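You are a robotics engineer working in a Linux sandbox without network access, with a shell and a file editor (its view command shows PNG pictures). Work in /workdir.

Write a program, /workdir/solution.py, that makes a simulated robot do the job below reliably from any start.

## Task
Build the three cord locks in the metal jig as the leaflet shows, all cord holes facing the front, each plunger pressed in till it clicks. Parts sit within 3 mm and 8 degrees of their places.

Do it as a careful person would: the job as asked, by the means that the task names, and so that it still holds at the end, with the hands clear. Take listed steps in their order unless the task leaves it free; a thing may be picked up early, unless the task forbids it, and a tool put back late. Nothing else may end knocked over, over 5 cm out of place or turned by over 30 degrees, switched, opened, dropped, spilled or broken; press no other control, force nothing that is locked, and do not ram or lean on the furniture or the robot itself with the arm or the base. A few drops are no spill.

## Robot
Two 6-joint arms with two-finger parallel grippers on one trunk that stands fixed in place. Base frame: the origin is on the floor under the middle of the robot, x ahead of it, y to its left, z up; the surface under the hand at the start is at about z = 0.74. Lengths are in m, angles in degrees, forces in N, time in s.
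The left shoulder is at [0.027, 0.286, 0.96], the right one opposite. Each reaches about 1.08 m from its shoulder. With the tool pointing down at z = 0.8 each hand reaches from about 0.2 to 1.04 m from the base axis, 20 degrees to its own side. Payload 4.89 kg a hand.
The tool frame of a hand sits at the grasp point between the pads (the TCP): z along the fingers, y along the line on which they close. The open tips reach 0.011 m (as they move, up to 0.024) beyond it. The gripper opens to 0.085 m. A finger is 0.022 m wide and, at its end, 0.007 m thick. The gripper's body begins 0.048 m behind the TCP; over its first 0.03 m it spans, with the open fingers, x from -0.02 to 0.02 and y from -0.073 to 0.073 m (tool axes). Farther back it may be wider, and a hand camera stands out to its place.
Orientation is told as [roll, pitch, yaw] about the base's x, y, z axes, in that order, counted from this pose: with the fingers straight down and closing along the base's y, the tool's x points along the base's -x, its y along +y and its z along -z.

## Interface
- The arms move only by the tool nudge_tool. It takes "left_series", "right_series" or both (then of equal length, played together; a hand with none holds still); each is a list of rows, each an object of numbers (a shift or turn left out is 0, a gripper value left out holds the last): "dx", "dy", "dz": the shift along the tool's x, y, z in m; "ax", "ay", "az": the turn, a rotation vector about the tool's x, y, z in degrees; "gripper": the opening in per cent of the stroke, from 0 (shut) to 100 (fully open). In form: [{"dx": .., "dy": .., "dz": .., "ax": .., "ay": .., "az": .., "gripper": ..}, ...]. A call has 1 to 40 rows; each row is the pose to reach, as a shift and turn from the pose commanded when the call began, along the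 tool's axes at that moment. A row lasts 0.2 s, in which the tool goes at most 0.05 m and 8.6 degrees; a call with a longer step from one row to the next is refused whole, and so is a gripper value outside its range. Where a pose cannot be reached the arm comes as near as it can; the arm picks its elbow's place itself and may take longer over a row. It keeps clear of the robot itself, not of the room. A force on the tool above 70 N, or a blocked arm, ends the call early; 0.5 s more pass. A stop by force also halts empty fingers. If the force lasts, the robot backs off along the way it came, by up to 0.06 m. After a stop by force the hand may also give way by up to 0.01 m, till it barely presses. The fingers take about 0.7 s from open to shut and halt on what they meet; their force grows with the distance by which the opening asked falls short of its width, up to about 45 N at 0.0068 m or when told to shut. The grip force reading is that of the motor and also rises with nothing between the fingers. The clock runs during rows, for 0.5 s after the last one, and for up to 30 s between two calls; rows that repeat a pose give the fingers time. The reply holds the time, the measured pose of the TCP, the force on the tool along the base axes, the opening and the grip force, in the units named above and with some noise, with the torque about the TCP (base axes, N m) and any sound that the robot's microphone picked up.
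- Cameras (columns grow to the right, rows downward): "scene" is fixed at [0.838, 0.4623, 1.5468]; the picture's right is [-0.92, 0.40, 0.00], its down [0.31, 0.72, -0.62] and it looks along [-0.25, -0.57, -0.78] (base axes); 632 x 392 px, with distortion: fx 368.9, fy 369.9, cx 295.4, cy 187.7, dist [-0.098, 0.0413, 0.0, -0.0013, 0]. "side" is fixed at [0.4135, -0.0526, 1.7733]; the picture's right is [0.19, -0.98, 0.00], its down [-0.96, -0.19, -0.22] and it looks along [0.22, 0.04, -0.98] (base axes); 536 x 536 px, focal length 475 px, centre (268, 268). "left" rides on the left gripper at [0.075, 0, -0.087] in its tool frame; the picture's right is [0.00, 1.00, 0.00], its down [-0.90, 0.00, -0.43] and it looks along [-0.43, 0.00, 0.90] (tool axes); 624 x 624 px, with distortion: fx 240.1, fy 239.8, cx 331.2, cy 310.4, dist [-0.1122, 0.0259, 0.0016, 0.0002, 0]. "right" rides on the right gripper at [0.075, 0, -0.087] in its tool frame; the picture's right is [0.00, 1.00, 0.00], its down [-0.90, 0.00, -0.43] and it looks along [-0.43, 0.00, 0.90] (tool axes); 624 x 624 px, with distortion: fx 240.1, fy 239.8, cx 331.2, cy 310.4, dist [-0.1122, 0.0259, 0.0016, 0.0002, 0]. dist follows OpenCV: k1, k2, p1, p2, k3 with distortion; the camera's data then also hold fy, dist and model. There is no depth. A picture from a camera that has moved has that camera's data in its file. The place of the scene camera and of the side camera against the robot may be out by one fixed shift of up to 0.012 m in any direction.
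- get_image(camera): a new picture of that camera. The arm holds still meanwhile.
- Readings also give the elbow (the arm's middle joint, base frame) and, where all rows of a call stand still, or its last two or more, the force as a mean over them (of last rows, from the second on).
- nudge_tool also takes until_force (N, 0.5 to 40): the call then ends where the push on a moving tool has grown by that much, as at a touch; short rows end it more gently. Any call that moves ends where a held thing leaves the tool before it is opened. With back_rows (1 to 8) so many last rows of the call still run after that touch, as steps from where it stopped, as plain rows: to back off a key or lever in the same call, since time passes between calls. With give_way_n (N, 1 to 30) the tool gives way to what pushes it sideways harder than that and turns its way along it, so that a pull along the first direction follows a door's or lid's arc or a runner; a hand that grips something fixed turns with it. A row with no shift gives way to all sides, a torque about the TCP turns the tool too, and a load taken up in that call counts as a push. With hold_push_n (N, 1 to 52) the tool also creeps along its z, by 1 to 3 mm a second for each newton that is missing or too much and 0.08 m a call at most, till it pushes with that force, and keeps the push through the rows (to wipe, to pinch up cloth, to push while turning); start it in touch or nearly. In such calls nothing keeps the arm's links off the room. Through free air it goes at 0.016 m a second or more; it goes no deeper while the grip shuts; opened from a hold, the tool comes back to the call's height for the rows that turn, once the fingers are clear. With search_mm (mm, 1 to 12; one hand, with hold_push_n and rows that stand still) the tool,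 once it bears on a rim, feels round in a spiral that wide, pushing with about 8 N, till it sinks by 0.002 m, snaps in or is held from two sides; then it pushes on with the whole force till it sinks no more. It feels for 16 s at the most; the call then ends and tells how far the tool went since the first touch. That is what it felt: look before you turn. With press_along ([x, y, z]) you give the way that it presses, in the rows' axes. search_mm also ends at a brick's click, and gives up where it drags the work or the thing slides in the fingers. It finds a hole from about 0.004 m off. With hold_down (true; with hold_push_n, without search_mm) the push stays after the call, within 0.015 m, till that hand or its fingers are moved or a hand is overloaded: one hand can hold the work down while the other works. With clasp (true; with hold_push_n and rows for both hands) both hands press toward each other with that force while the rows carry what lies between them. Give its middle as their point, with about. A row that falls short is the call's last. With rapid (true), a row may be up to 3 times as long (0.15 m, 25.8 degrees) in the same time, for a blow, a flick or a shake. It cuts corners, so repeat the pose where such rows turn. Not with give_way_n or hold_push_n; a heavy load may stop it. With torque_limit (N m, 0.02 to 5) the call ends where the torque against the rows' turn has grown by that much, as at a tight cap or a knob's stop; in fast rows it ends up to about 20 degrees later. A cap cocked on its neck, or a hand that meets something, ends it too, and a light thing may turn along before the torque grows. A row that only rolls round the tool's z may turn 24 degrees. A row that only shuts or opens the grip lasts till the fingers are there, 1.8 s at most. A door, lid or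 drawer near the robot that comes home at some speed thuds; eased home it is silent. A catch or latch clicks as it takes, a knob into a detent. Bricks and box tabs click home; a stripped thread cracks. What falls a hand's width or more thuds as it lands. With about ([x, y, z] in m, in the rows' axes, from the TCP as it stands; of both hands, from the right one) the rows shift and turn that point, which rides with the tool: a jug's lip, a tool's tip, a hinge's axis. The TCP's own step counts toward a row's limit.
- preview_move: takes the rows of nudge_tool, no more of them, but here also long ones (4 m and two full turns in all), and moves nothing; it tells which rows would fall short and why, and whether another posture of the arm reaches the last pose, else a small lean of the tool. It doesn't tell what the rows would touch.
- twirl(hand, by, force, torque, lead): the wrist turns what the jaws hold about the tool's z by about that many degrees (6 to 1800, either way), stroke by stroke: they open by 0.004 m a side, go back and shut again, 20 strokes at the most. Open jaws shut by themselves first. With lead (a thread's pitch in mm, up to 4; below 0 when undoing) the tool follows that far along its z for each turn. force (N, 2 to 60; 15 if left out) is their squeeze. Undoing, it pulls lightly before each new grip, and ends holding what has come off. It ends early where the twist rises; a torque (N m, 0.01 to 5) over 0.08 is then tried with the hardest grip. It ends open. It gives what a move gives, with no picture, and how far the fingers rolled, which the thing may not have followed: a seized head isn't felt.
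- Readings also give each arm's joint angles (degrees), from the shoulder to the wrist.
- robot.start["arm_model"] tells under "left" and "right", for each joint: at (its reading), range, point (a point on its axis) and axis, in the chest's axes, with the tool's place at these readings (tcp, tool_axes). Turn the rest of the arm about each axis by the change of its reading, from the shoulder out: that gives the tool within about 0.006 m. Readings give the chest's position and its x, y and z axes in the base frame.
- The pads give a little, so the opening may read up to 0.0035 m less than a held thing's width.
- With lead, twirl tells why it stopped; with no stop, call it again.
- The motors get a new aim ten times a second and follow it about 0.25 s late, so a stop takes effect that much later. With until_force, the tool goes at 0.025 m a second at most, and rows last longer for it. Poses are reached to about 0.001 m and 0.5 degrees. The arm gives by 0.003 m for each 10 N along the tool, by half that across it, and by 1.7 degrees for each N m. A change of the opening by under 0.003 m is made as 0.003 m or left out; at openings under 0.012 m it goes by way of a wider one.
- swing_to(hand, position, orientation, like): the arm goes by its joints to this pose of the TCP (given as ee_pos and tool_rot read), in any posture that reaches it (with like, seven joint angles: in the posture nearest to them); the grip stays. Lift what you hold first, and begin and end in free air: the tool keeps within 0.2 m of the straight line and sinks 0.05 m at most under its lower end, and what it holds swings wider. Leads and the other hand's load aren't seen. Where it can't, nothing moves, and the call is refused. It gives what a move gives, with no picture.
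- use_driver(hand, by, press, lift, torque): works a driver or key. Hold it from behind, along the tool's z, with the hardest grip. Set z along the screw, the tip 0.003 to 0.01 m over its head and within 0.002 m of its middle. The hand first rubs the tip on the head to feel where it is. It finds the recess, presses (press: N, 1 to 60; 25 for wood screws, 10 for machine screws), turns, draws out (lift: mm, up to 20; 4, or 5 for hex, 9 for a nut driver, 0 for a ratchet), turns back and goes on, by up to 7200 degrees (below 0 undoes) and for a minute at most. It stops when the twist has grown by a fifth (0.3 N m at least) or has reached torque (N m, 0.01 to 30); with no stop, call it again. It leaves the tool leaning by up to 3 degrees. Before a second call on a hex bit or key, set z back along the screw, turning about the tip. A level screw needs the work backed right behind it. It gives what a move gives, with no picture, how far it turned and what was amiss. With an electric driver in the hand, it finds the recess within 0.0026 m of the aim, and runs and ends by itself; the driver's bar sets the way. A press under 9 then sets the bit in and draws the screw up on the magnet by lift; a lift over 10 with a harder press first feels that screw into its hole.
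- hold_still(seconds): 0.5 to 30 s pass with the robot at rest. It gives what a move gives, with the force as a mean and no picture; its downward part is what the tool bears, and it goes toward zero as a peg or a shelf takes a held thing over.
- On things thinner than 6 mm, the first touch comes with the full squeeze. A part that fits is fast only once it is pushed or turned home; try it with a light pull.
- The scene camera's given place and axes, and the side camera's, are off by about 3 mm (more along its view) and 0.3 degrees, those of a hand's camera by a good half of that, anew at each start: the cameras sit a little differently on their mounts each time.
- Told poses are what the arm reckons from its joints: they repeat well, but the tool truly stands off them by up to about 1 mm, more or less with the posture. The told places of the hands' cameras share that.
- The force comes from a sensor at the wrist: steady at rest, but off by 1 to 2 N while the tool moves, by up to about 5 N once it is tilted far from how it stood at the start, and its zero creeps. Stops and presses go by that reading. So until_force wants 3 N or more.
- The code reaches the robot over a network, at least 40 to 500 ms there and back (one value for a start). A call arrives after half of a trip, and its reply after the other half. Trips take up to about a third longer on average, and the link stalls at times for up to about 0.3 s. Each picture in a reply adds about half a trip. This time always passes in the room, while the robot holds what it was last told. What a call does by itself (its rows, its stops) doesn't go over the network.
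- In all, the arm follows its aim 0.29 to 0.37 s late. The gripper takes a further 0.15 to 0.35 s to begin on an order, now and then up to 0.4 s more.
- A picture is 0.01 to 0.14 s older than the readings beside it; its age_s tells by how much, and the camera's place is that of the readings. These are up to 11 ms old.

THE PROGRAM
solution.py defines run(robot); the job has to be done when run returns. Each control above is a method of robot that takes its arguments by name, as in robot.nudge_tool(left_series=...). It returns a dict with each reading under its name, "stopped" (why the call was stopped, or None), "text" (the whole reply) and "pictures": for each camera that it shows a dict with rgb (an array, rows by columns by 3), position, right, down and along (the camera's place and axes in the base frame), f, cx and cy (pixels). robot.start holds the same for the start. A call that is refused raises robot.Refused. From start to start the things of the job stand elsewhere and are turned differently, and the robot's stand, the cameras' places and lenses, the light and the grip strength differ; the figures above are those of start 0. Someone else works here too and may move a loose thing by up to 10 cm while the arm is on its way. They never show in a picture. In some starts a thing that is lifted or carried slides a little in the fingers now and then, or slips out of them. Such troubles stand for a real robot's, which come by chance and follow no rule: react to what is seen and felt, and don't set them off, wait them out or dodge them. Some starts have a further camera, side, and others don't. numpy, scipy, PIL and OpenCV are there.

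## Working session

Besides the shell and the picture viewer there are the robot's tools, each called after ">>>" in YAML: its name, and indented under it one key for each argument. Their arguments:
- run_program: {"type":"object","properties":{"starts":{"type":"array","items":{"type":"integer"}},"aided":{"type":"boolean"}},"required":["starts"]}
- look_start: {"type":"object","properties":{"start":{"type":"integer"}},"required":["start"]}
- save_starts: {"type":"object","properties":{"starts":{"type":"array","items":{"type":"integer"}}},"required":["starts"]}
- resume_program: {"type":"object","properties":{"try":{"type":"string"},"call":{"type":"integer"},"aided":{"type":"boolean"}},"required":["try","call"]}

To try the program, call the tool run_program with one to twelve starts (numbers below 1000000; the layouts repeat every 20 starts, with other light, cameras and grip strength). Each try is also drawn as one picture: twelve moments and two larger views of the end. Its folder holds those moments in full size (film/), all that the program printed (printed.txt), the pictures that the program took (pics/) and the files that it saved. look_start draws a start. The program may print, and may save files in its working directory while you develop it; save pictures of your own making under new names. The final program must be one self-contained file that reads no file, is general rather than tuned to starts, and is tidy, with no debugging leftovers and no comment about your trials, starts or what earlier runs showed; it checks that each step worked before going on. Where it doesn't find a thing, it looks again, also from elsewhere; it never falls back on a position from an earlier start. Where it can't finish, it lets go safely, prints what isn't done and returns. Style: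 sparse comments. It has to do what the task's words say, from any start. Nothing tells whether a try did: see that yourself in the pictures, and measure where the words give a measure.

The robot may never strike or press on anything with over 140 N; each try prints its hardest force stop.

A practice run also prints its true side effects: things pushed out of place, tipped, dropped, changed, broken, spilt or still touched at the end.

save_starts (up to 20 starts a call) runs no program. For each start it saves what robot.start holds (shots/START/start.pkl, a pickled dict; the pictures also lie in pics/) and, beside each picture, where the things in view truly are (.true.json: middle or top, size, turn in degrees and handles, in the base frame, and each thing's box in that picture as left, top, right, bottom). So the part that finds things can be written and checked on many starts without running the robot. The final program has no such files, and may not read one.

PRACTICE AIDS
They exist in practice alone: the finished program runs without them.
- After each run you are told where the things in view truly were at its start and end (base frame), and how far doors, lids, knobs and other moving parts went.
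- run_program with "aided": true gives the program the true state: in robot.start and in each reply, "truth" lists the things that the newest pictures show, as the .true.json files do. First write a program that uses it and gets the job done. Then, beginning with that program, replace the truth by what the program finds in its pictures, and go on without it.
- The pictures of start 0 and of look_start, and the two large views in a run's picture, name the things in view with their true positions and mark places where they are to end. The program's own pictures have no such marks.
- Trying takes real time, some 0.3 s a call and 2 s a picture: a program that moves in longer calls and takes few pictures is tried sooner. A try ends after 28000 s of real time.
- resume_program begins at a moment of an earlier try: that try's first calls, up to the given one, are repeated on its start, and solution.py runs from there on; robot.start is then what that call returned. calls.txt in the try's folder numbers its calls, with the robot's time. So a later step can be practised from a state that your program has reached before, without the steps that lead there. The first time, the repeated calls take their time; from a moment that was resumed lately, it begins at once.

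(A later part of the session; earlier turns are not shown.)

>>> run_program:
  starts: [41,63,44,45,46,48,55,56,57,50]
  aided: true

```text
start 41: the program ran to its end; ended at 514 s after 251 calls; force stops 0; side effects: none; picture: runs/010_start41/film.png
truly, at the start (base frame, m): red cord lock barrel middle [0.5, 0.011, 0.756], turned 16.0 degrees; cord lock spring middle [0.499, -0.32, 0.747], turned 135.0 degrees; black cord lock barrel middle [0.72, 0.012, 0.756], turned 139.0 degrees; cord lock spring middle [0.747, -0.068, 0.747], turned -101.0 degrees; teal cord lock barrel middle [0.704, -0.058, 0.756], turned -31.0 degrees; cord lock spring middle [0.554, -0.301, 0.747], turned -14.0 degrees; red cord lock plunger middle [0.734, -0.26, 0.763], turned -95.0 degrees; black cord lock plunger middle [0.614, -0.249, 0.763], turned -95.0 degrees; teal cord lock plunger middle [0.674, -0.254, 0.763], turned -95.0 degrees; brass bag foot middle [0.61, -0.39, 0.754], turned -90.0 degrees; brass bag foot middle [0.61, -0.45, 0.754], turned -90.0 degrees; brass bag foot middle [0.68, -0.39, 0.754], turned -90.0 degrees; brass bag foot middle [0.68, -0.45, 0.754], turned -90.0 degrees; barrel block middle [0.67, 0.155, 0.746], turned -90.0 degrees; spring block middle [0.677, -0.226, 0.746], turned -95.0 degrees; leaflet middle [0.918, 0.079, 0.873], turned -92.0 degrees
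truly, at the end (base frame, m): red cord lock barrel middle [0.646, 0.03, 0.761], turned 91.0 degrees; cord lock spring middle [0.646, 0.031, 0.756], turned 150.0 degrees; black cord lock barrel middle [0.645, -0.03, 0.761], turned 90.0 degrees; cord lock spring middle [0.646, -0.03, 0.756], turned -107.0 degrees; teal cord lock barrel middle [0.646, -0.09, 0.761], turned -90.0 degrees; cord lock spring middle [0.646, -0.09, 0.756], turned -9.0 degrees; red cord lock plunger middle [0.646, 0.03, 0.778], turned -90.0 degrees; black cord lock plunger middle [0.645, -0.03, 0.778], turned -90.0 degrees; teal cord lock plunger middle [0.646, -0.09, 0.778], turned -90.0 degrees; brass bag foot middle [0.61, -0.45, 0.754], turned -90.0 degrees; brass bag foot middle [0.61, -0.39, 0.754], turned -90.0 degrees; brass bag foot middle [0.68, -0.45, 0.754], turned -90.0 degrees; brass bag foot middle [0.68, -0.39, 0.754], turned -90.0 degrees; red bottom panel middle [0.71, -0.62, 0.755], turned -90.0 degrees; spring block middle [0.677, -0.226, 0.746], turned -95.0 degrees; panel rest middle [0.755, -0.62, 0.747], turned -90.0 degrees
slid red plunger [ 0.7 -0.3 -0.8] 1 13

start 63: the program ran to its end; ended at 608 s after 246 calls; force stops 0; side effects: none; picture: runs/010_start63/film.png
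truly, at the start (base frame, m): red cord lock barrel middle [0.586, 0.084, 0.756], turned 151.0 degrees; cord lock spring middle [0.902, 0.137, 0.747], turned 157.0 degrees; black cord lock barrel middle [0.814, 0.106, 0.756], turned 70.0 degrees; cord lock spring middle [0.681, 0.207, 0.747], turned 79.0 degrees; teal cord lock barrel middle [0.85, 0.032, 0.756], turned 97.0 degrees; cord lock spring middle [0.67, 0.082, 0.747], turned 100.0 degrees; red cord lock plunger middle [0.891, -0.153, 0.763], turned -59.0 degrees; black cord lock plunger middle [0.787, -0.214, 0.763], turned -59.0 degrees; teal cord lock plunger middle [0.839, -0.183, 0.763], turned -59.0 degrees; brass bag foot middle [0.71, -0.35, 0.754], turned -90.0 degrees; brass bag foot middle [0.78, -0.35, 0.754], turned -90.0 degrees; brass bag foot middle [0.71, -0.29, 0.754], turned -90.0 degrees; brass bag foot middle [0.78, -0.29, 0.754], turned -90.0 degrees; red bottom panel middle [0.81, -0.52, 0.755], turned -90.0 degrees; panel rest middle [0.855, -0.52, 0.747], turned -90.0 degrees; bottom stiffener middle [0.897, -0.52, 0.756], turned -90.0 degrees
truly, at the end (base frame, m): red cord lock barrel middle [0.745, 0.13, 0.761], turned 90.0 degrees; cord lock spring middle [0.746, 0.01, 0.756], turned 171.0 degrees; black cord lock barrel middle [0.747, 0.07, 0.761], turned 91.0 degrees; cord lock spring middle [0.745, 0.13, 0.756], turned 18.0 degrees; teal cord lock barrel middle [0.746, 0.01, 0.761], turned 90.0 degrees; cord lock spring middle [0.747, 0.07, 0.756], turned 99.0 degrees; red cord lock plunger middle [0.745, 0.13, 0.778], turned -91.0 degrees; black cord lock plunger middle [0.747, 0.07, 0.778], turned -89.0 degrees; teal cord lock plunger middle [0.746, 0.01, 0.778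], turned -90.0 degrees; brass bag foot middle [0.71, -0.35, 0.754], turned -90.0 degrees; brass bag foot middle [0.71, -0.29, 0.754], turned -90.0 degrees; brass bag foot middle [0.78, -0.35, 0.754], turned -90.0 degrees; red bottom panel middle [0.81, -0.52, 0.755], turned -90.0 degrees; brass bag foot middle [0.78, -0.29, 0.754], turned -90.0 degrees

start 44: the program ran to its end; ended at 764 s after 310 calls; force stops 0; side effects: none; picture: runs/010_start44/film.png
truly, at the start (base frame, m): red cord lock barrel middle [0.626, 0.151, 0.756], turned 34.0 degrees; cord lock spring middle [0.595, -0.137, 0.747], turned 37.0 degrees; black cord lock barrel middle [0.704, 0.32, 0.756], turned 109.0 degrees; cord lock spring middle [0.575, 0.081, 0.747], turned -29.0 degrees; teal cord lock barrel middle [0.801, 0.321, 0.756], turned -174.0 degrees; cord lock spring middle [0.778, 0.022, 0.747], turned -68.0 degrees; red cord lock plunger middle [0.874, -0.14, 0.749], turned -47.0 degrees; black cord lock plunger middle [0.654, -0.147, 0.763], turned -93.0 degrees; teal cord lock plunger middle [0.713, -0.151, 0.763], turned -93.0 degrees; brass bag foot middle [0.66, -0.29, 0.754], turned -90.0 degrees; brass bag foot middle [0.73, -0.29, 0.754], turned -90.0 degrees; spring block middle [0.715, -0.123, 0.746], turned -93.0 degrees; brass bag foot middle [0.66, -0.35, 0.754], turned -90.0 degrees; barrel block middle [0.72, 0.255, 0.746], turned -90.0 degrees; brass bag foot middle [0.73, -0.35, 0.754], turned -90.0 degrees
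truly, at the end (base frame, m): red cord lock barrel middle [0.697, 0.13, 0.761], turned 90.0 degrees; cord lock spring middle [0.695, 0.01, 0.756], turned 49.0 degrees; black cord lock barrel middle [0.696, 0.07, 0.761], turned 90.0 degrees; cord lock spring middle [0.696, 0.071, 0.756], turned -24.0 degrees; teal cord lock barrel middle [0.695, 0.01, 0.761], turned -90.0 degrees; cord lock spring middle [0.697, 0.13, 0.756], turned -87.0 degrees; red cord lock plunger middle [0.697, 0.13, 0.778], turned -90.0 degrees; black cord lock plunger middle [0.696, 0.07, 0.778], turned -90.0 degrees; teal cord lock plunger middle [0.695, 0.01, 0.778], turned -91.0 degrees; brass bag foot middle [0.66, -0.35, 0.754], turned -90.0 degrees; brass bag foot middle [0.66, -0.29, 0.754], turned -90.0 degrees; brass bag foot middle [0.73, -0.35, 0.754], turned -90.0 degrees; red bottom panel middle [0.76, -0.52, 0.755], turned -90.0 degrees; brass bag foot middle [0.73, -0.29, 0.754], turned -90.0 degrees; barrel block middle [0.72, 0.255, 0.746], turned -90.0 degrees; panel rest middle [0.805, -0.52, 0.747], turned -90.0 degrees
the red plunger slipped out of the fingers; looking again
slid teal plunger [-1.3 -0.3 -1.6] 1 0

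start 45: the program ran to its end; ended at 615 s after 272 calls; force stops 0; side effects: none; picture: runs/010_start45/film.png
truly, at the start (base frame, m): red cord lock barrel middle [0.73, -0.12, 0.756], turned 16.0 degrees; cord lock spring middle [0.411, -0.033, 0.747], turned -14.0 degrees; black cord lock barrel middle [0.536, 0.03, 0.756], turned 42.0 degrees; cord lock spring middle [0.634, -0.075, 0.747], turned 172.0 degrees; teal cord lock barrel middle [0.517, -0.053, 0.756], turned -73.0 degrees; cord lock spring middle [0.679, 0.065, 0.747], turned -27.0 degrees; red cord lock plunger middle [0.729, -0.168, 0.749], turned -5.0 degrees; black cord lock plunger middle [0.525, -0.295, 0.763], turned -80.0 degrees; teal cord lock plunger middle [0.584, -0.285, 0.763], turned -80.0 degrees; brass bag foot middle [0.63, -0.45, 0.754], turned -90.0 degrees; brass bag foot middle [0.56, -0.45, 0.754], turned -90.0 degrees; brass bag foot middle [0.63, -0.39, 0.754], turned -90.0 degrees; brass bag foot middle [0.56, -0.39, 0.754], turned -90.0 degrees; red bottom panel middle [0.66, -0.62, 0.755], turned -90.0 degrees; panel rest middle [0.705, -0.62, 0.747], turned -90.0 degrees; bottom stiffener middle [0.747, -0.62, 0.756], turned -90.0 degrees
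truly, at the end (base frame, m): red cord lock barrel middle [0.596, 0.03, 0.761], turned 90.0 degrees; cord lock spring middle [0.597, 0.03, 0.756], turned -18.0 degrees; black cord lock barrel middle [0.596, -0.03, 0.761], turned 91.0 degrees; cord lock spring middle [0.596, -0.029, 0.756], turned 171.0 degrees; teal cord lock barrel middle [0.596, -0.09, 0.761], turned -90.0 degrees; cord lock spring middle [0.596, -0.09, 0.756], turned -4.0 degrees; red cord lock plunger middle [0.596, 0.03, 0.778], turned 90.0 degrees; black cord lock plunger middle [0.596, -0.03, 0.778], turned -90.0 degrees; teal cord lock plunger middle [0.596, -0.09, 0.778], turned -90.0 degrees; brass bag foot middle [0.56, -0.45, 0.754], turned -90.0 degrees; brass bag foot middle [0.56, -0.39, 0.754], turned -90.0 degrees; brass bag foot middle [0.63, -0.45, 0.754], turned -90.0 degrees; brass bag foot middle [0.63, -0.39, 0.754], turned -90.0 degrees; spring block middle [0.58, -0.257, 0.746], turned -80.0 degrees; red bottom panel middle [0.66, -0.62, 0.755], turned -90.0 degrees; panel rest middle [0.705, -0.62, 0.747], turned -90.0 degrees

start 46: the program ran to its end; ended at 620 s after 289 calls; force stops 0; side effects: none; picture: runs/010_start46/film.png
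truly, at the start (base frame, m): red cord lock barrel middle [0.631, 0.067, 0.756], turned 97.0 degrees; cord lock spring middle [0.827, -0.001, 0.747], turned -93.0 degrees; black cord lock barrel middle [0.663, 0.013, 0.756], turned 169.0 degrees; cord lock spring middle [0.809, 0.057, 0.747], turned 104.0 degrees; teal cord lock barrel middle [0.85, 0.047, 0.756], turned 178.0 degrees; cord lock spring middle [0.653, -0.301, 0.747], turned -150.0 degrees; red cord lock plunger middle [0.792, -0.278, 0.749], turned -135.0 degrees; black cord lock plunger middle [0.698, -0.205, 0.763], turned -87.0 degrees; teal cord lock plunger middle [0.758, -0.202, 0.763], turned -87.0 degrees; brass bag foot middle [0.71, -0.34, 0.754], turned -90.0 degrees; brass bag foot middle [0.71, -0.4, 0.754], turned -90.0 degrees; brass bag foot middle [0.78, -0.34, 0.754], turned -90.0 degrees; brass bag foot middle [0.78, -0.4, 0.754], turned -90.0 degrees; spring block middle [0.757, -0.174, 0.746], turned -87.0 degrees; barrel block middle [0.77, 0.205, 0.746], turned -90.0 degrees; red bottom panel middle [0.81, -0.57, 0.755], turned -90.0 degrees
truly, at the end (base frame, m): red cord lock barrel middle [0.747, 0.08, 0.761], turned 90.0 degrees; cord lock spring middle [0.746, 0.08, 0.756], turned -92.0 degrees; black cord lock barrel middle [0.746, 0.02, 0.761], turned 90.0 degrees; cord lock spring middle [0.747, 0.02, 0.756], turned 105.0 degrees; teal cord lock barrel middle [0.746, -0.04, 0.761], turned 89.0 degrees; cord lock spring middle [0.745, -0.041, 0.756], turned -134.0 degrees; red cord lock plunger middle [0.747, 0.08, 0.778], turned 90.0 degrees; black cord lock plunger middle [0.746, 0.02, 0.778], turned -91.0 degrees; teal cord lock plunger middle [0.746, -0.04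, 0.778], turned -90.0 degrees; brass bag foot middle [0.71, -0.4, 0.754], turned -90.0 degrees; brass bag foot middle [0.71, -0.34, 0.754], turned -90.0 degrees; brass bag foot middle [0.78, -0.4, 0.754], turned -90.0 degrees; brass bag foot middle [0.78, -0.34, 0.754], turned -90.0 degrees
slid black plunger [-0.   0.8 -0.6] 3 0

start 48: the program ran to its end; ended at 1002 s after 429 calls; force stops 0; side effects: none; picture: runs/010_start48/film.png
truly, at the start (base frame, m): red cord lock barrel middle [0.758, 0.069, 0.756], turned 153.0 degrees; cord lock spring middle [0.753, 0.026, 0.747], turned 40.0 degrees; black cord lock barrel middle [0.574, 0.182, 0.75], turned 148.0 degrees; cord lock spring middle [0.708, -0.004, 0.747], turned 97.0 degrees; teal cord lock barrel middle [0.481, 0.139, 0.756], turned 79.0 degrees; cord lock spring middle [0.712, 0.054, 0.747], turned -84.0 degrees; red cord lock plunger middle [0.745, -0.2, 0.749], turned -104.0 degrees; black cord lock plunger middle [0.515, -0.259, 0.763], turned -65.0 degrees; teal cord lock plunger middle [0.569, -0.233, 0.763], turned -65.0 degrees; brass bag foot middle [0.68, -0.34, 0.754], turned -90.0 degrees; brass bag foot middle [0.61, -0.34, 0.754], turned -90.0 degrees; brass bag foot middle [0.68, -0.4, 0.754], turned -90.0 degrees; brass bag foot middle [0.61, -0.4, 0.754], turned -90.0 degrees; barrel block middle [0.676, 0.254, 0.746], turned -82.0 degrees; spring block middle [0.557, -0.208, 0.746], turned -65.0 degrees; red bottom panel middle [0.71, -0.57, 0.755], turned -90.0 degrees
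truly, at the end (base frame, m): red cord lock barrel middle [0.646, 0.08, 0.761], turned 90.0 degrees; black cord lock barrel middle [0.645, 0.021, 0.761], turned 54.0 degrees; cord lock spring middle [0.64, 0.038, 0.762], turned -165.0 degrees; teal cord lock barrel middle [0.645, -0.04, 0.761], turned 90.0 degrees; red cord lock plunger middle [0.646, 0.08, 0.778], turned 90.0 degrees; black cord lock plunger middle [0.526, 0.021, 0.755], turned -90.0 degrees; teal cord lock plunger middle [0.645, -0.04, 0.778], turned -90.0 degrees; brass bag foot middle [0.61, -0.4, 0.754], turned -90.0 degrees; brass bag foot middle [0.61, -0.34, 0.754], turned -90.0 degrees; brass bag foot middle [0.68, -0.4, 0.754], turned -90.0 degrees; brass bag foot middle [0.68, -0.34, 0.754], turned -90.0 degrees; spring block middle [0.557, -0.208, 0.746], turned -65.0 degrees; red bottom panel middle [0.71, -0.57, 0.755], turned -90.0 degrees; barrel block middle [0.676, 0.254, 0.746], turned -82.0 degrees; panel rest middle [0.755, -0.57, 0.747], turned -90.0 degrees; bottom stiffener middle [0.797, -0.57, 0.756], turned -90.0 degrees
no truth black barrel [0.50611817 0.21976378 0.75604036]
no truth black barrel [0.50609136 0.21979228 0.75601658]
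slid red plunger [ 0.3  1.3 -1.8] 0 0
slid black plunger [ 1.6  0.4 -1.9] 1 0
the black plunger did not go in; looking again
the black plunger did not go in; looking again
the black plunger did not go in; looking again

start 55: the program ran to its end; ended at 576 s after 275 calls; force stops 0; side effects: none; picture: runs/010_start55/film.png
truly, at the start (base frame, m): red cord lock barrel middle [0.549, 0.116, 0.756], turned -66.0 degrees; cord lock spring middle [0.565, -0.289, 0.747], turned 65.0 degrees; black cord lock barrel middle [0.728, 0.173, 0.75], turned -148.0 degrees; cord lock spring middle [0.558, -0.176, 0.747], turned 77.0 degrees; teal cord lock barrel middle [0.613, -0.162, 0.756], turned 2.0 degrees; cord lock spring middle [0.647, -0.106, 0.747], turned 47.0 degrees; red cord lock plunger middle [0.902, -0.331, 0.749], turned -28.0 degrees; black cord lock plunger middle [0.71, -0.313, 0.763], turned -90.0 degrees; teal cord lock plunger middle [0.77, -0.313, 0.763], turned -90.0 degrees; barrel block middle [0.694, 0.082, 0.746], turned -65.0 degrees; brass bag foot middle [0.71, -0.44, 0.754], turned -90.0 degrees; brass bag foot middle [0.71, -0.5, 0.754], turned -90.0 degrees; spring block middle [0.77, -0.285, 0.746], turned -90.0 degrees; brass bag foot middle [0.78, -0.44, 0.754], turned -90.0 degrees; brass bag foot middle [0.78, -0.5, 0.754], turned -90.0 degrees
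truly, at the end (base frame, m): red cord lock barrel middle [0.746, -0.019, 0.761], turned -90.0 degrees; black cord lock barrel middle [0.746, -0.08, 0.761], turned -89.0 degrees; cord lock spring middle [0.746, -0.019, 0.756], turned 62.0 degrees; teal cord lock barrel middle [0.746, -0.139, 0.761], turned 90.0 degrees; cord lock spring middle [0.746, -0.08, 0.756], turned 39.0 degrees; red cord lock plunger middle [0.746, -0.019, 0.778], turned -90.0 degrees; black cord lock plunger middle [0.746, -0.08, 0.778], turned -90.0 degrees; teal cord lock plunger middle [0.746, -0.139, 0.778], turned -90.0 degrees; brass bag foot middle [0.71, -0.44, 0.754], turned -90.0 degrees; brass bag foot middle [0.71, -0.5, 0.754], turned -90.0 degrees; brass bag foot middle [0.78, -0.44, 0.754], turned -90.0 degrees; brass bag foot middle [0.78, -0.5, 0.754], turned -90.0 degrees; spring block middle [0.77, -0.285, 0.746], turned -90.0 degrees

start 56: the program ran to its end; ended at 909 s after 372 calls; force stops 0; side effects: none; picture: runs/010_start56/film.png
truly, at the start (base frame, m): red cord lock barrel middle [0.776, -0.058, 0.756], turned -82.0 degrees; cord lock spring middle [0.788, 0.019, 0.747], turned 70.0 degrees; black cord lock barrel middle [0.791, 0.07, 0.756], turned -136.0 degrees; cord lock spring middle [0.817, -0.19, 0.747], turned -88.0 degrees; teal cord lock barrel middle [0.654, 0.282, 0.756], turned -111.0 degrees; cord lock spring middle [0.752, 0.059, 0.747], turned -151.0 degrees; red cord lock plunger middle [0.727, -0.288, 0.749], turned -51.0 degrees; black cord lock plunger middle [0.577, -0.229, 0.763], turned -110.0 degrees; teal cord lock plunger middle [0.633, -0.25, 0.763], turned -110.0 degrees; brass bag foot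 middle [0.66, -0.34, 0.754], turned -90.0 degrees; spring block middle [0.643, -0.223, 0.746], turned -110.0 degrees; barrel block middle [0.72, 0.205, 0.746], turned -90.0 degrees; brass bag foot middle [0.66, -0.4, 0.754], turned -90.0 degrees; brass bag foot middle [0.73, -0.34, 0.754], turned -90.0 degrees; brass bag foot middle [0.73, -0.4, 0.754], turned -90.0 degrees; red bottom panel middle [0.76, -0.57, 0.755], turned -90.0 degrees
truly, at the end (base frame, m): red cord lock barrel middle [0.696, 0.08, 0.761], turned -90.0 degrees; cord lock spring middle [0.695, 0.02, 0.756], turned 92.0 degrees; black cord lock barrel middle [0.695, 0.02, 0.761], turned -90.0 degrees; cord lock spring middle [0.696, -0.04, 0.756], turned -81.0 degrees; teal cord lock barrel middle [0.696, -0.041, 0.761], turned -90.0 degrees; red cord lock plunger middle [0.727, -0.288, 0.749], turned -51.0 degrees; black cord lock plunger middle [0.695, 0.02, 0.778], turned -90.0 degrees; teal cord lock plunger middle [0.696, -0.041, 0.778], turned -90.0 degrees; brass bag foot middle [0.66, -0.4, 0.754], turned -90.0 degrees; brass bag foot middle [0.66, -0.34, 0.754], turned -90.0 degrees; brass bag foot middle [0.73, -0.4, 0.754], turned -90.0 degrees; spring block middle [0.643, -0.223, 0.746], turned -110.0 degrees; brass bag foot middle [0.73, -0.34, 0.754], turned -90.0 degrees; red bottom panel middle [0.76, -0.57, 0.755], turned -90.0 degrees; barrel block middle [0.72, 0.205, 0.746], turned -90.0 degrees
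slid black barrel [-1.1 -0.2  0.8] 0 11
the teal barrel slipped out of the fingers; looking again
slid teal barrel [-0.1 -0.8  1. ] 0 -20
the fingers have no room at the red plunger; looking again
the fingers have no room at the red plunger; looking again
the fingers have no room at the red plunger; looking again

start 57: the program crashed; ended at 500 s after 241 calls; force stops 0; side effects: none; picture: runs/010_start57/film.png
truly, at the start (base frame, m): red cord lock barrel middle [0.664, 0.108, 0.756], turned 96.0 degrees; cord lock spring middle [0.807, 0.062, 0.747], turned 119.0 degrees; black cord lock barrel middle [0.835, 0.0, 0.756], turned -31.0 degrees; cord lock spring middle [0.802, -0.072, 0.747], turned 102.0 degrees; teal cord lock barrel middle [0.64, 0.31, 0.756], turned 63.0 degrees; cord lock spring middle [0.67, -0.087, 0.746], turned -176.0 degrees; red cord lock plunger middle [0.792, -0.197, 0.763], turned -88.0 degrees; black cord lock plunger middle [0.672, -0.201, 0.763], turned -88.0 degrees; teal cord lock plunger middle [0.732, -0.199, 0.763], turned -88.0 degrees; brass bag foot middle [0.71, -0.29, 0.754], turned -90.0 degrees; brass bag foot middle [0.71, -0.35, 0.754], turned -90.0 degrees; brass bag foot middle [0.78, -0.29, 0.754], turned -90.0 degrees; spring block middle [0.731, -0.171, 0.746], turned -88.0 degrees; brass bag foot middle [0.78, -0.35, 0.754], turned -90.0 degrees; barrel block middle [0.77, 0.255, 0.746], turned -90.0 degrees; red bottom panel middle [0.81, -0.52, 0.755], turned -90.0 degrees
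truly, at the end (base frame, m): red cord lock barrel middle [0.746, 0.13, 0.761], turned 90.0 degrees; black cord lock barrel middle [0.745, 0.07, 0.761], turned -90.0 degrees; cord lock spring middle [0.745, 0.071, 0.756], turned 42.0 degrees; teal cord lock barrel middle [0.747, 0.011, 0.761], turned 91.0 degrees; cord lock spring middle [0.626, -0.031, 0.747], turned -25.0 degrees; red cord lock plunger middle [0.792, -0.197, 0.763], turned -88.0 degrees; black cord lock plunger middle [0.672, -0.201, 0.763], turned -88.0 degrees; teal cord lock plunger middle [0.732, -0.199, 0.763], turned -88.0 degrees; spring block middle [0.731, -0.171, 0.746], turned -88.0 degrees; brass bag foot middle [0.71, -0.29, 0.754], turned -90.0 degrees; brass bag foot middle [0.78, -0.29, 0.754], turned -90.0 degrees; brass bag foot middle [0.71, -0.35, 0.754], turned -90.0 degrees; brass bag foot middle [0.78, -0.35, 0.754], turned -90.0 degrees; barrel block middle [0.77, 0.255, 0.746], turned -90.0 degrees; red bottom panel middle [0.81, -0.52, 0.755], turned -90.0 degrees
slid teal barrel [ 0.  -0.2  0.3] 0 12
the spring slipped out of the fingers; looking again
the left arm fell short; looking again
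Traceback (most recent call last):
  File "solution.py", line 1057, in build
    self.install(*step)
    ~~~~~~~~~~~~^^^^^^^
  File "solution.py", line 1090, in g
    before(self, *a, **k); return f(self, *a, **k)
                                  ~^^^^^^^^^^^^^^^
  File "solution.py", line 1018, in install
    self.fetch(kind, colour)
    ~~~~~~~~~~^^^^^^^^^^^^^^
  File "solution.py", line 968, in fetch
    part, views = self.find(kind, colour)
                  ~~~~~~~~~^^^^^^^^^^^^^^
  File "solution.py", line 959, in find
    self.take_arm_for(rough.centre)
    ~~~~~~~~~~~~~~~~~^^^^^^^^^^^^^^
  File "solution.py", line 950, in take_arm_for
    self.use(min(self.arms, key=lambda arm: max(np.linalg.norm(arm.base - spot), 0.78) - 0.001 * (arm is self.arm)))
    ~~~~~~~~^^^^^^^^^^^^^^^^^^^^^^^^^^^^^^^^^^^^^^^^^^^^^^^^^^^^^^^^^^^^^^^^^^^^^^^^^^^^^^^^^^^^^^^^^^^^^^^^^^^^^^^^
  File "solution.py", line 778, in use
    self.park(other)
    ~~~~~~~~~^^^^^^^
  File "solution.py", line 782, in park
    self.travel(Pose([0.45, 0.45 * arm.sign, TABLE + 0.24], 0), STROKE, arm)
    ~~~~~~~~~~~^^^^^^^^^^^^^^^^^^^^^^^^^^^^^^^^^^^^^^^^^^^^^^^^^^^^^^^^^^^^^
  File "solution.py", line 795, in travel
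    arm.follow(over[0])
    ~~~~~~~~~~^^^^^^^^^
  File "solution.py", line 695, in follow
    raise Trouble(f"the {self.side} arm fell short")
<run_path>.Trouble: the left arm fell short

During handling of the above exception, another exception occurred:

Traceback (most recent call last):
  File "solution.py", line 1067, in run
    Job(robot).build()
    ~~~~~~~~~~~~~~~~^^
  File "solution.py", line 1061, in build
    self.let_go()
    ~~~~~~~~~~~^^
  File "solution.py", line 1045, in let_go
    arm.follow(arm.pose.raised(0.02))
    ~~~~~~~~~~^^^^^^^^^^^^^^^^^^^^^^^
  File "solution.py", line 695, in follow
    raise Trouble(f"the {self.side} arm fell short")
<run_path>.Trouble: the left arm fell short

start 50: the program did not end by itself; ended at 414 s after 223 calls; force stops 0; side effects: lock spring teal is still touched; picture: runs/010_start50/film.png
truly, at the start (base frame, m): red cord lock barrel middle [0.694, 0.149, 0.756], turned 155.0 degrees; cord lock spring middle [0.654, 0.172, 0.747], turned 70.0 degrees; black cord lock barrel middle [0.399, 0.172, 0.756], turned -136.0 degrees; cord lock spring middle [0.547, -0.225, 0.747], turned -117.0 degrees; teal cord lock barrel middle [0.815, 0.249, 0.756], turned -71.0 degrees; cord lock spring middle [0.756, 0.019, 0.747], turned -67.0 degrees; red cord lock plunger middle [0.652, -0.235, 0.749], turned -33.0 degrees; black cord lock plunger middle [0.53, -0.146, 0.763], turned -95.0 degrees; teal cord lock plunger middle [0.589, -0.151, 0.763], turned -95.0 degrees; spring block middle [0.592, -0.123, 0.746], turned -95.0 degrees; brass bag foot middle [0.63, -0.29, 0.754], turned -90.0 degrees; brass bag foot middle [0.56, -0.29, 0.754], turned -90.0 degrees; barrel block middle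 [0.62, 0.255, 0.746], turned -90.0 degrees; brass bag foot middle [0.63, -0.35, 0.754], turned -90.0 degrees; brass bag foot middle [0.56, -0.35, 0.754], turned -90.0 degrees; leaflet middle [0.899, 0.004, 0.873], turned -86.0 degrees
truly, at the end (base frame, m): red cord lock barrel middle [0.596, 0.13, 0.761], turned 90.0 degrees; cord lock spring middle [0.596, 0.13, 0.756], turned 94.0 degrees; black cord lock barrel middle [0.596, 0.071, 0.761], turned -91.0 degrees; cord lock spring middle [0.475, -0.22, 0.747], turned -118.0 degrees; teal cord lock barrel middle [0.597, 0.01, 0.761], turned -90.0 degrees; cord lock spring middle [0.596, 0.07, 0.791], turned -68.0 degrees; red cord lock plunger middle [0.652, -0.235, 0.749], turned -33.0 degrees; black cord lock plunger middle [0.53, -0.146, 0.763], turned -95.0 degrees; teal cord lock plunger middle [0.589, -0.151, 0.763], turned -95.0 degrees; barrel block middle [0.62, 0.255, 0.746], turned -90.0 degrees; spring block middle [0.592, -0.123, 0.746], turned -95.0 degrees; brass bag foot middle [0.56, -0.35, 0.754], turned -90.0 degrees; leaflet middle [0.899, 0.004, 0.873], turned -86.0 degrees; brass bag foot middle [0.56, -0.29, 0.754], turned -90.0 degrees; brass bag foot middle [0.63, -0.35, 0.754], turned -90.0 degrees; red bottom panel middle [0.66, -0.52, 0.755], turned -90.0 degrees
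the black barrel slipped out of the fingers; looking again
the spring is no longer as it was; looking again
```

```bash
cd /workdir && ls && wc -l src/*.py dev/*.py && cat src/10_base.py src/20_view.py
```

```text
dev
log.txt
pics
runs
shots
solution.py
src
start0
truth.py
v
   79 src/10_base.py
  106 src/20_view.py
  115 src/30_jig.py
  146 src/40_parts.py
   10 src/45_measure.py
  121 src/50_scene.py
  126 src/60_arm.py
  212 src/70_hands.py
  136 src/80_job.py
   31 dev/base.py
    7 dev/build.py
   25 dev/cam.py
   11 dev/crop.py
   46 dev/data.py
   49 dev/datalib.py
    7 dev/ed.py
   41 dev/hook.py
   24 dev/jig0.py
   58 dev/jig1.py
  141 dev/lib0.py
   24 dev/stub.py
   21 dev/t_survey.py
 1536 total
"""Builds three cord locks in the jig: the barrels, then the springs, then the plungers."""
from functools import cached_property

import cv2
import numpy as np
from scipy import ndimage
from scipy.optimize import least_squares
from scipy.spatial.transform import Rotation

MM = 0.001
UP = np.array([0.0, 0.0, 1.0])
TABLE = 0.74
JIG_HEIGHT = 16 * MM
POCKET_DEPTH = 11 * MM
POCKETS = {"red": 60 * MM, "black": 0.0, "teal": -60 * MM}
GREY = 120.0


class Trouble(Exception):
    """A step did not work out; the hands are to let go and the table is to be looked over again."""


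def unit(v):
    return v / np.linalg.norm(v, axis=-1, keepdims=True)


def heading(yaw):
    return np.array([np.cos(np.radians(yaw)), np.sin(np.radians(yaw)), 0.0])


def bearing(v):
    return np.degrees(np.arctan2(v[1], v[0]))


def wrap(angle, period=360.0):
    return (angle + period / 2) % period - period / 2


def turn(vector):
    return Rotation.from_rotvec(vector).as_matrix()


def tool_axes(rpy):
    return Rotation.from_euler("xyz", rpy, degrees=True).as_matrix() @ np.diag([-1.0, 1.0, -1.0])


def sample(image, uv):
    """Bilinear look-up at pixel positions of any shape."""
    flat = np.nan_to_num(uv.reshape(-1, 2)).astype(np.float32)
    count = len(flat)
    flat = np.pad(flat, ((0, -count % 256), (0, 0))).reshape(-1, 256, 2)
    values = cv2.remap(image, flat, None, cv2.INTER_LINEAR, borderMode=cv2.BORDER_REPLICATE)
    return values.reshape(-1, *image.shape[2:])[:count].reshape(uv.shape[:-1] + image.shape[2:])


def blur(image, sigma):
    return cv2.GaussianBlur(image.astype(np.float32), (0, 0), sigma)


def haze(image):
    return cv2.blur(cv2.blur(np.float32(image), (61, 61)), (61, 61))


def ramp(value, zero, one):
    return np.clip((value - zero) / (one - zero), 0, 1).astype(np.float32)


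def plane(middle, half, step):
    """A level square grid of points, indexed by x and y."""
    line = np.arange(-round(half / step), round(half / step) + 1) * step
    return np.stack(np.meshgrid(line, line, [0.0], indexing="ij"), -1)[:, :, 0] + middle


def solve(misses, x, prior, spread, scale):
    """Least squares that shrugs off misses well over the scale (pixels) but heeds the prior."""
    def cost(y):
        r = misses(y)
        return np.r_[np.sign(r) * scale * np.sqrt(np.log1p((r / scale) ** 2)), 0.5 * (y - prior) / spread]
    return least_squares(cost, x, x_scale=np.minimum(spread, 0.01), max_nfev=12).x
# ---------------------------------------------------------------- pictures

class View:
    """A hand camera's picture with its place, corrected for the mount and the colour cast."""

    def __init__(self, picture, mount=np.zeros(6), white=None, jig=None):
        u, _, vt = np.linalg.svd(np.array([picture[k] for k in ("right", "down", "along")], float).T)
        self.told = np.array(picture["position"], float), u @ vt
        self.focal = np.array([picture["f"], picture.get("fy", picture["f"])])
        self.centre = np.array([picture["cx"], picture["cy"]])
        self.dist = np.array(picture.get("dist", np.zeros(5)), float)
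        self.raw = np.asarray(picture["rgb"], np.float32)[..., :3]
        if white is None:
            white = np.median(self.raw[:len(self.raw) // 2].reshape(-1, 3), 0)
        self.rgb = self.raw * np.float32(GREY / white)
        self.grey = self.rgb @ np.float32([0.3, 0.59, 0.11])
        self.jig = jig
        self.remount(mount)

    def remount(self, mount):
        origin, axes = self.told
        self.origin, self.axes = origin + axes @ mount[:3], axes @ turn(mount[3:])

    def slopes(self, points):
        q = (points - self.origin) @ self.axes
        depth = np.maximum(q[..., 2], 1e-4)
        return q[..., 0] / depth, q[..., 1] / depth

    def project(self, points):
        x, y = self.slopes(points)
        k1, k2, p1, p2, k3 = self.dist
        r = np.minimum(x * x + y * y, 4.0)
        gain = 1 + r * (k1 + r * (k2 + r * k3))
        bent = [x * gain + 2 * p1 * x * y + p2 * (r + 2 * x * x), y * gain + p1 * (r + 2 * y * y) + 2 * p2 * x * y]
        return np.stack(bent, -1) * self.focal + self.centre

    def locate(self, points):
        """Pixels of the points, and which of them are in the picture and clear of the open gripper."""
        x, y = self.slopes(points)
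        uv = self.project(points)
        gripper = np.interp(abs(x), [0.3, 0.31, 0.55, 0.7, 1.1, 1.5], [0.6, 0.11, 0.16, 0.37, 0.44, 0.85])
        framed = (abs(uv - np.array(self.grey.shape[::-1]) / 2) < len(self.grey) / 2 - 4).all(-1)
        return uv, framed & (y < gripper) & (x * x + y * y < 3.0)

    def cover(self, points):
        """The pixels under a convex solid."""
        mask = np.zeros(self.grey.shape, np.uint8)
        uv = np.clip(self.project(points), -2000, 2000)
        return cv2.fillConvexPoly(mask, cv2.convexHull(np.int32(np.round(uv))), 1) > 0

    @cached_property
    def layers(self):
        """How much each pixel looks like each kind of stuff, from 0 to 1."""
        soft = blur(self.rgb, 0.7)
        level = soft.mean(-1)
        warm, blue = ((soft[..., k] - soft[..., 1]) / (level + 6) for k in (0, 2))
        chroma = np.hypot(warm, blue)
        grain = blur(abs(blur(self.grey, 0.5) - blur(self.grey, 1.6)), 1.0) / blur(self.grey + 5, 4.0)
        light = 0.75 * GREY
        for _ in range(2):
            table = (chroma < 0.1) & (level > 0.82 * light) & (level < 1.3 * GREY)
            light = (haze(level * table) + 0.02 * GREY) / (haze(table) + 0.02)
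        black = ramp(level / light, 0.8, 0.6) * ramp(chroma * (level + 6), 20, 13)
        regions, _ = ndimage.label(black < 0.4)
        gleams = np.bincount(regions.ravel())[regions] < 1200
        layers = {"red": ramp(warm, 0.3, 0.7) * ramp(blue, -0.3, -0.15),
                  "teal": ramp(warm, -0.12, -0.32) * ramp(blue - 0.15 * warm, -0.04, 0.01),
                  "black": np.maximum(black, gleams & (regions > 0) & (chroma < 0.15)),
                  "wood": ramp(np.hypot(warm - 0.17, blue + 0.22), 0.17, 0.11),
                  "mat": ramp(np.hypot(warm + 0.3, blue + 0.11), 0.2, 0.14) * ramp(blue, -0.01, -0.04),
                  "table": ramp(chroma, 0.16, 0.08) * ramp(level, 45, 60),
                  "lines": ramp(grain - np.median(grain), 0.008, 0.035)}
        for colour in POCKETS:
            label = self.cover(self.jig.box(LABEL_FRONT, LABEL_BACK, LABEL_SIDE, 0, POCKETS[colour], 1.5 * MM))
            layers[colour][label] *= 0.35
        solid = ndimage.binary_opening((chroma > 0.15) | (level < 0.5 * light), np.ones((5, 5)))
        solid |= self.cover(self.jig.box(JIG_FRONT, JIG_BACK, JIG_SIDE, JIG_HEIGHT))
        layers["calm"] = np.float32(~ndimage.binary_dilation(solid, iterations=5))
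        layers["wire"] = layers["lines"] * layers["calm"]
        return layers


def vote(views, names, points):
    """The mean of these layers over the views that see each point, and how many do."""
    total, count = 0.0, 0
    for view in views:
        uv, seen = view.locate(points)
        total = total + np.array([sample(view.layers[name], uv) for name in names]) * seen
        count = count + seen
    return *(total / np.maximum(count, 1)), count


def find_edges(image, view, points, outward, reach, least):
    """Looks across an expected outline for the nearest steep fall of the image."""
    uv = view.project(points)
    along = view.project(points + 0.1 * MM * unit(np.cross(outward, points - view.origin))) - uv
    normal = unit(along[:, ::-1] * [1, -1])
    normal *= np.sign(((view.project(points + 0.1 * MM * outward) - uv) * normal).sum(1))[:, None]
    steps = np.arange(-reach - 1, reach + 1.01, 0.25)
    values = sample(image, uv[:, None] + steps[:, None] * normal[:, None])
    fall, steps = values[:, :-6] - values[:, 6:], steps[3:-3]
    best = (fall * np.exp(-0.5 * (steps / reach) ** 2))[:, 1:-1].argmax(1) + 1
    peak = fall[np.arange(len(uv)), best]
    weight = np.exp(-0.5 * (steps - steps[best, None]) ** 2) * np.maximum(fall - peak[:, None] / 2, 0)
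    offset = (weight * steps).sum(1) / (weight.sum(1) + 1e-9)
    return uv + offset[:, None] * normal, normal, peak > least
```

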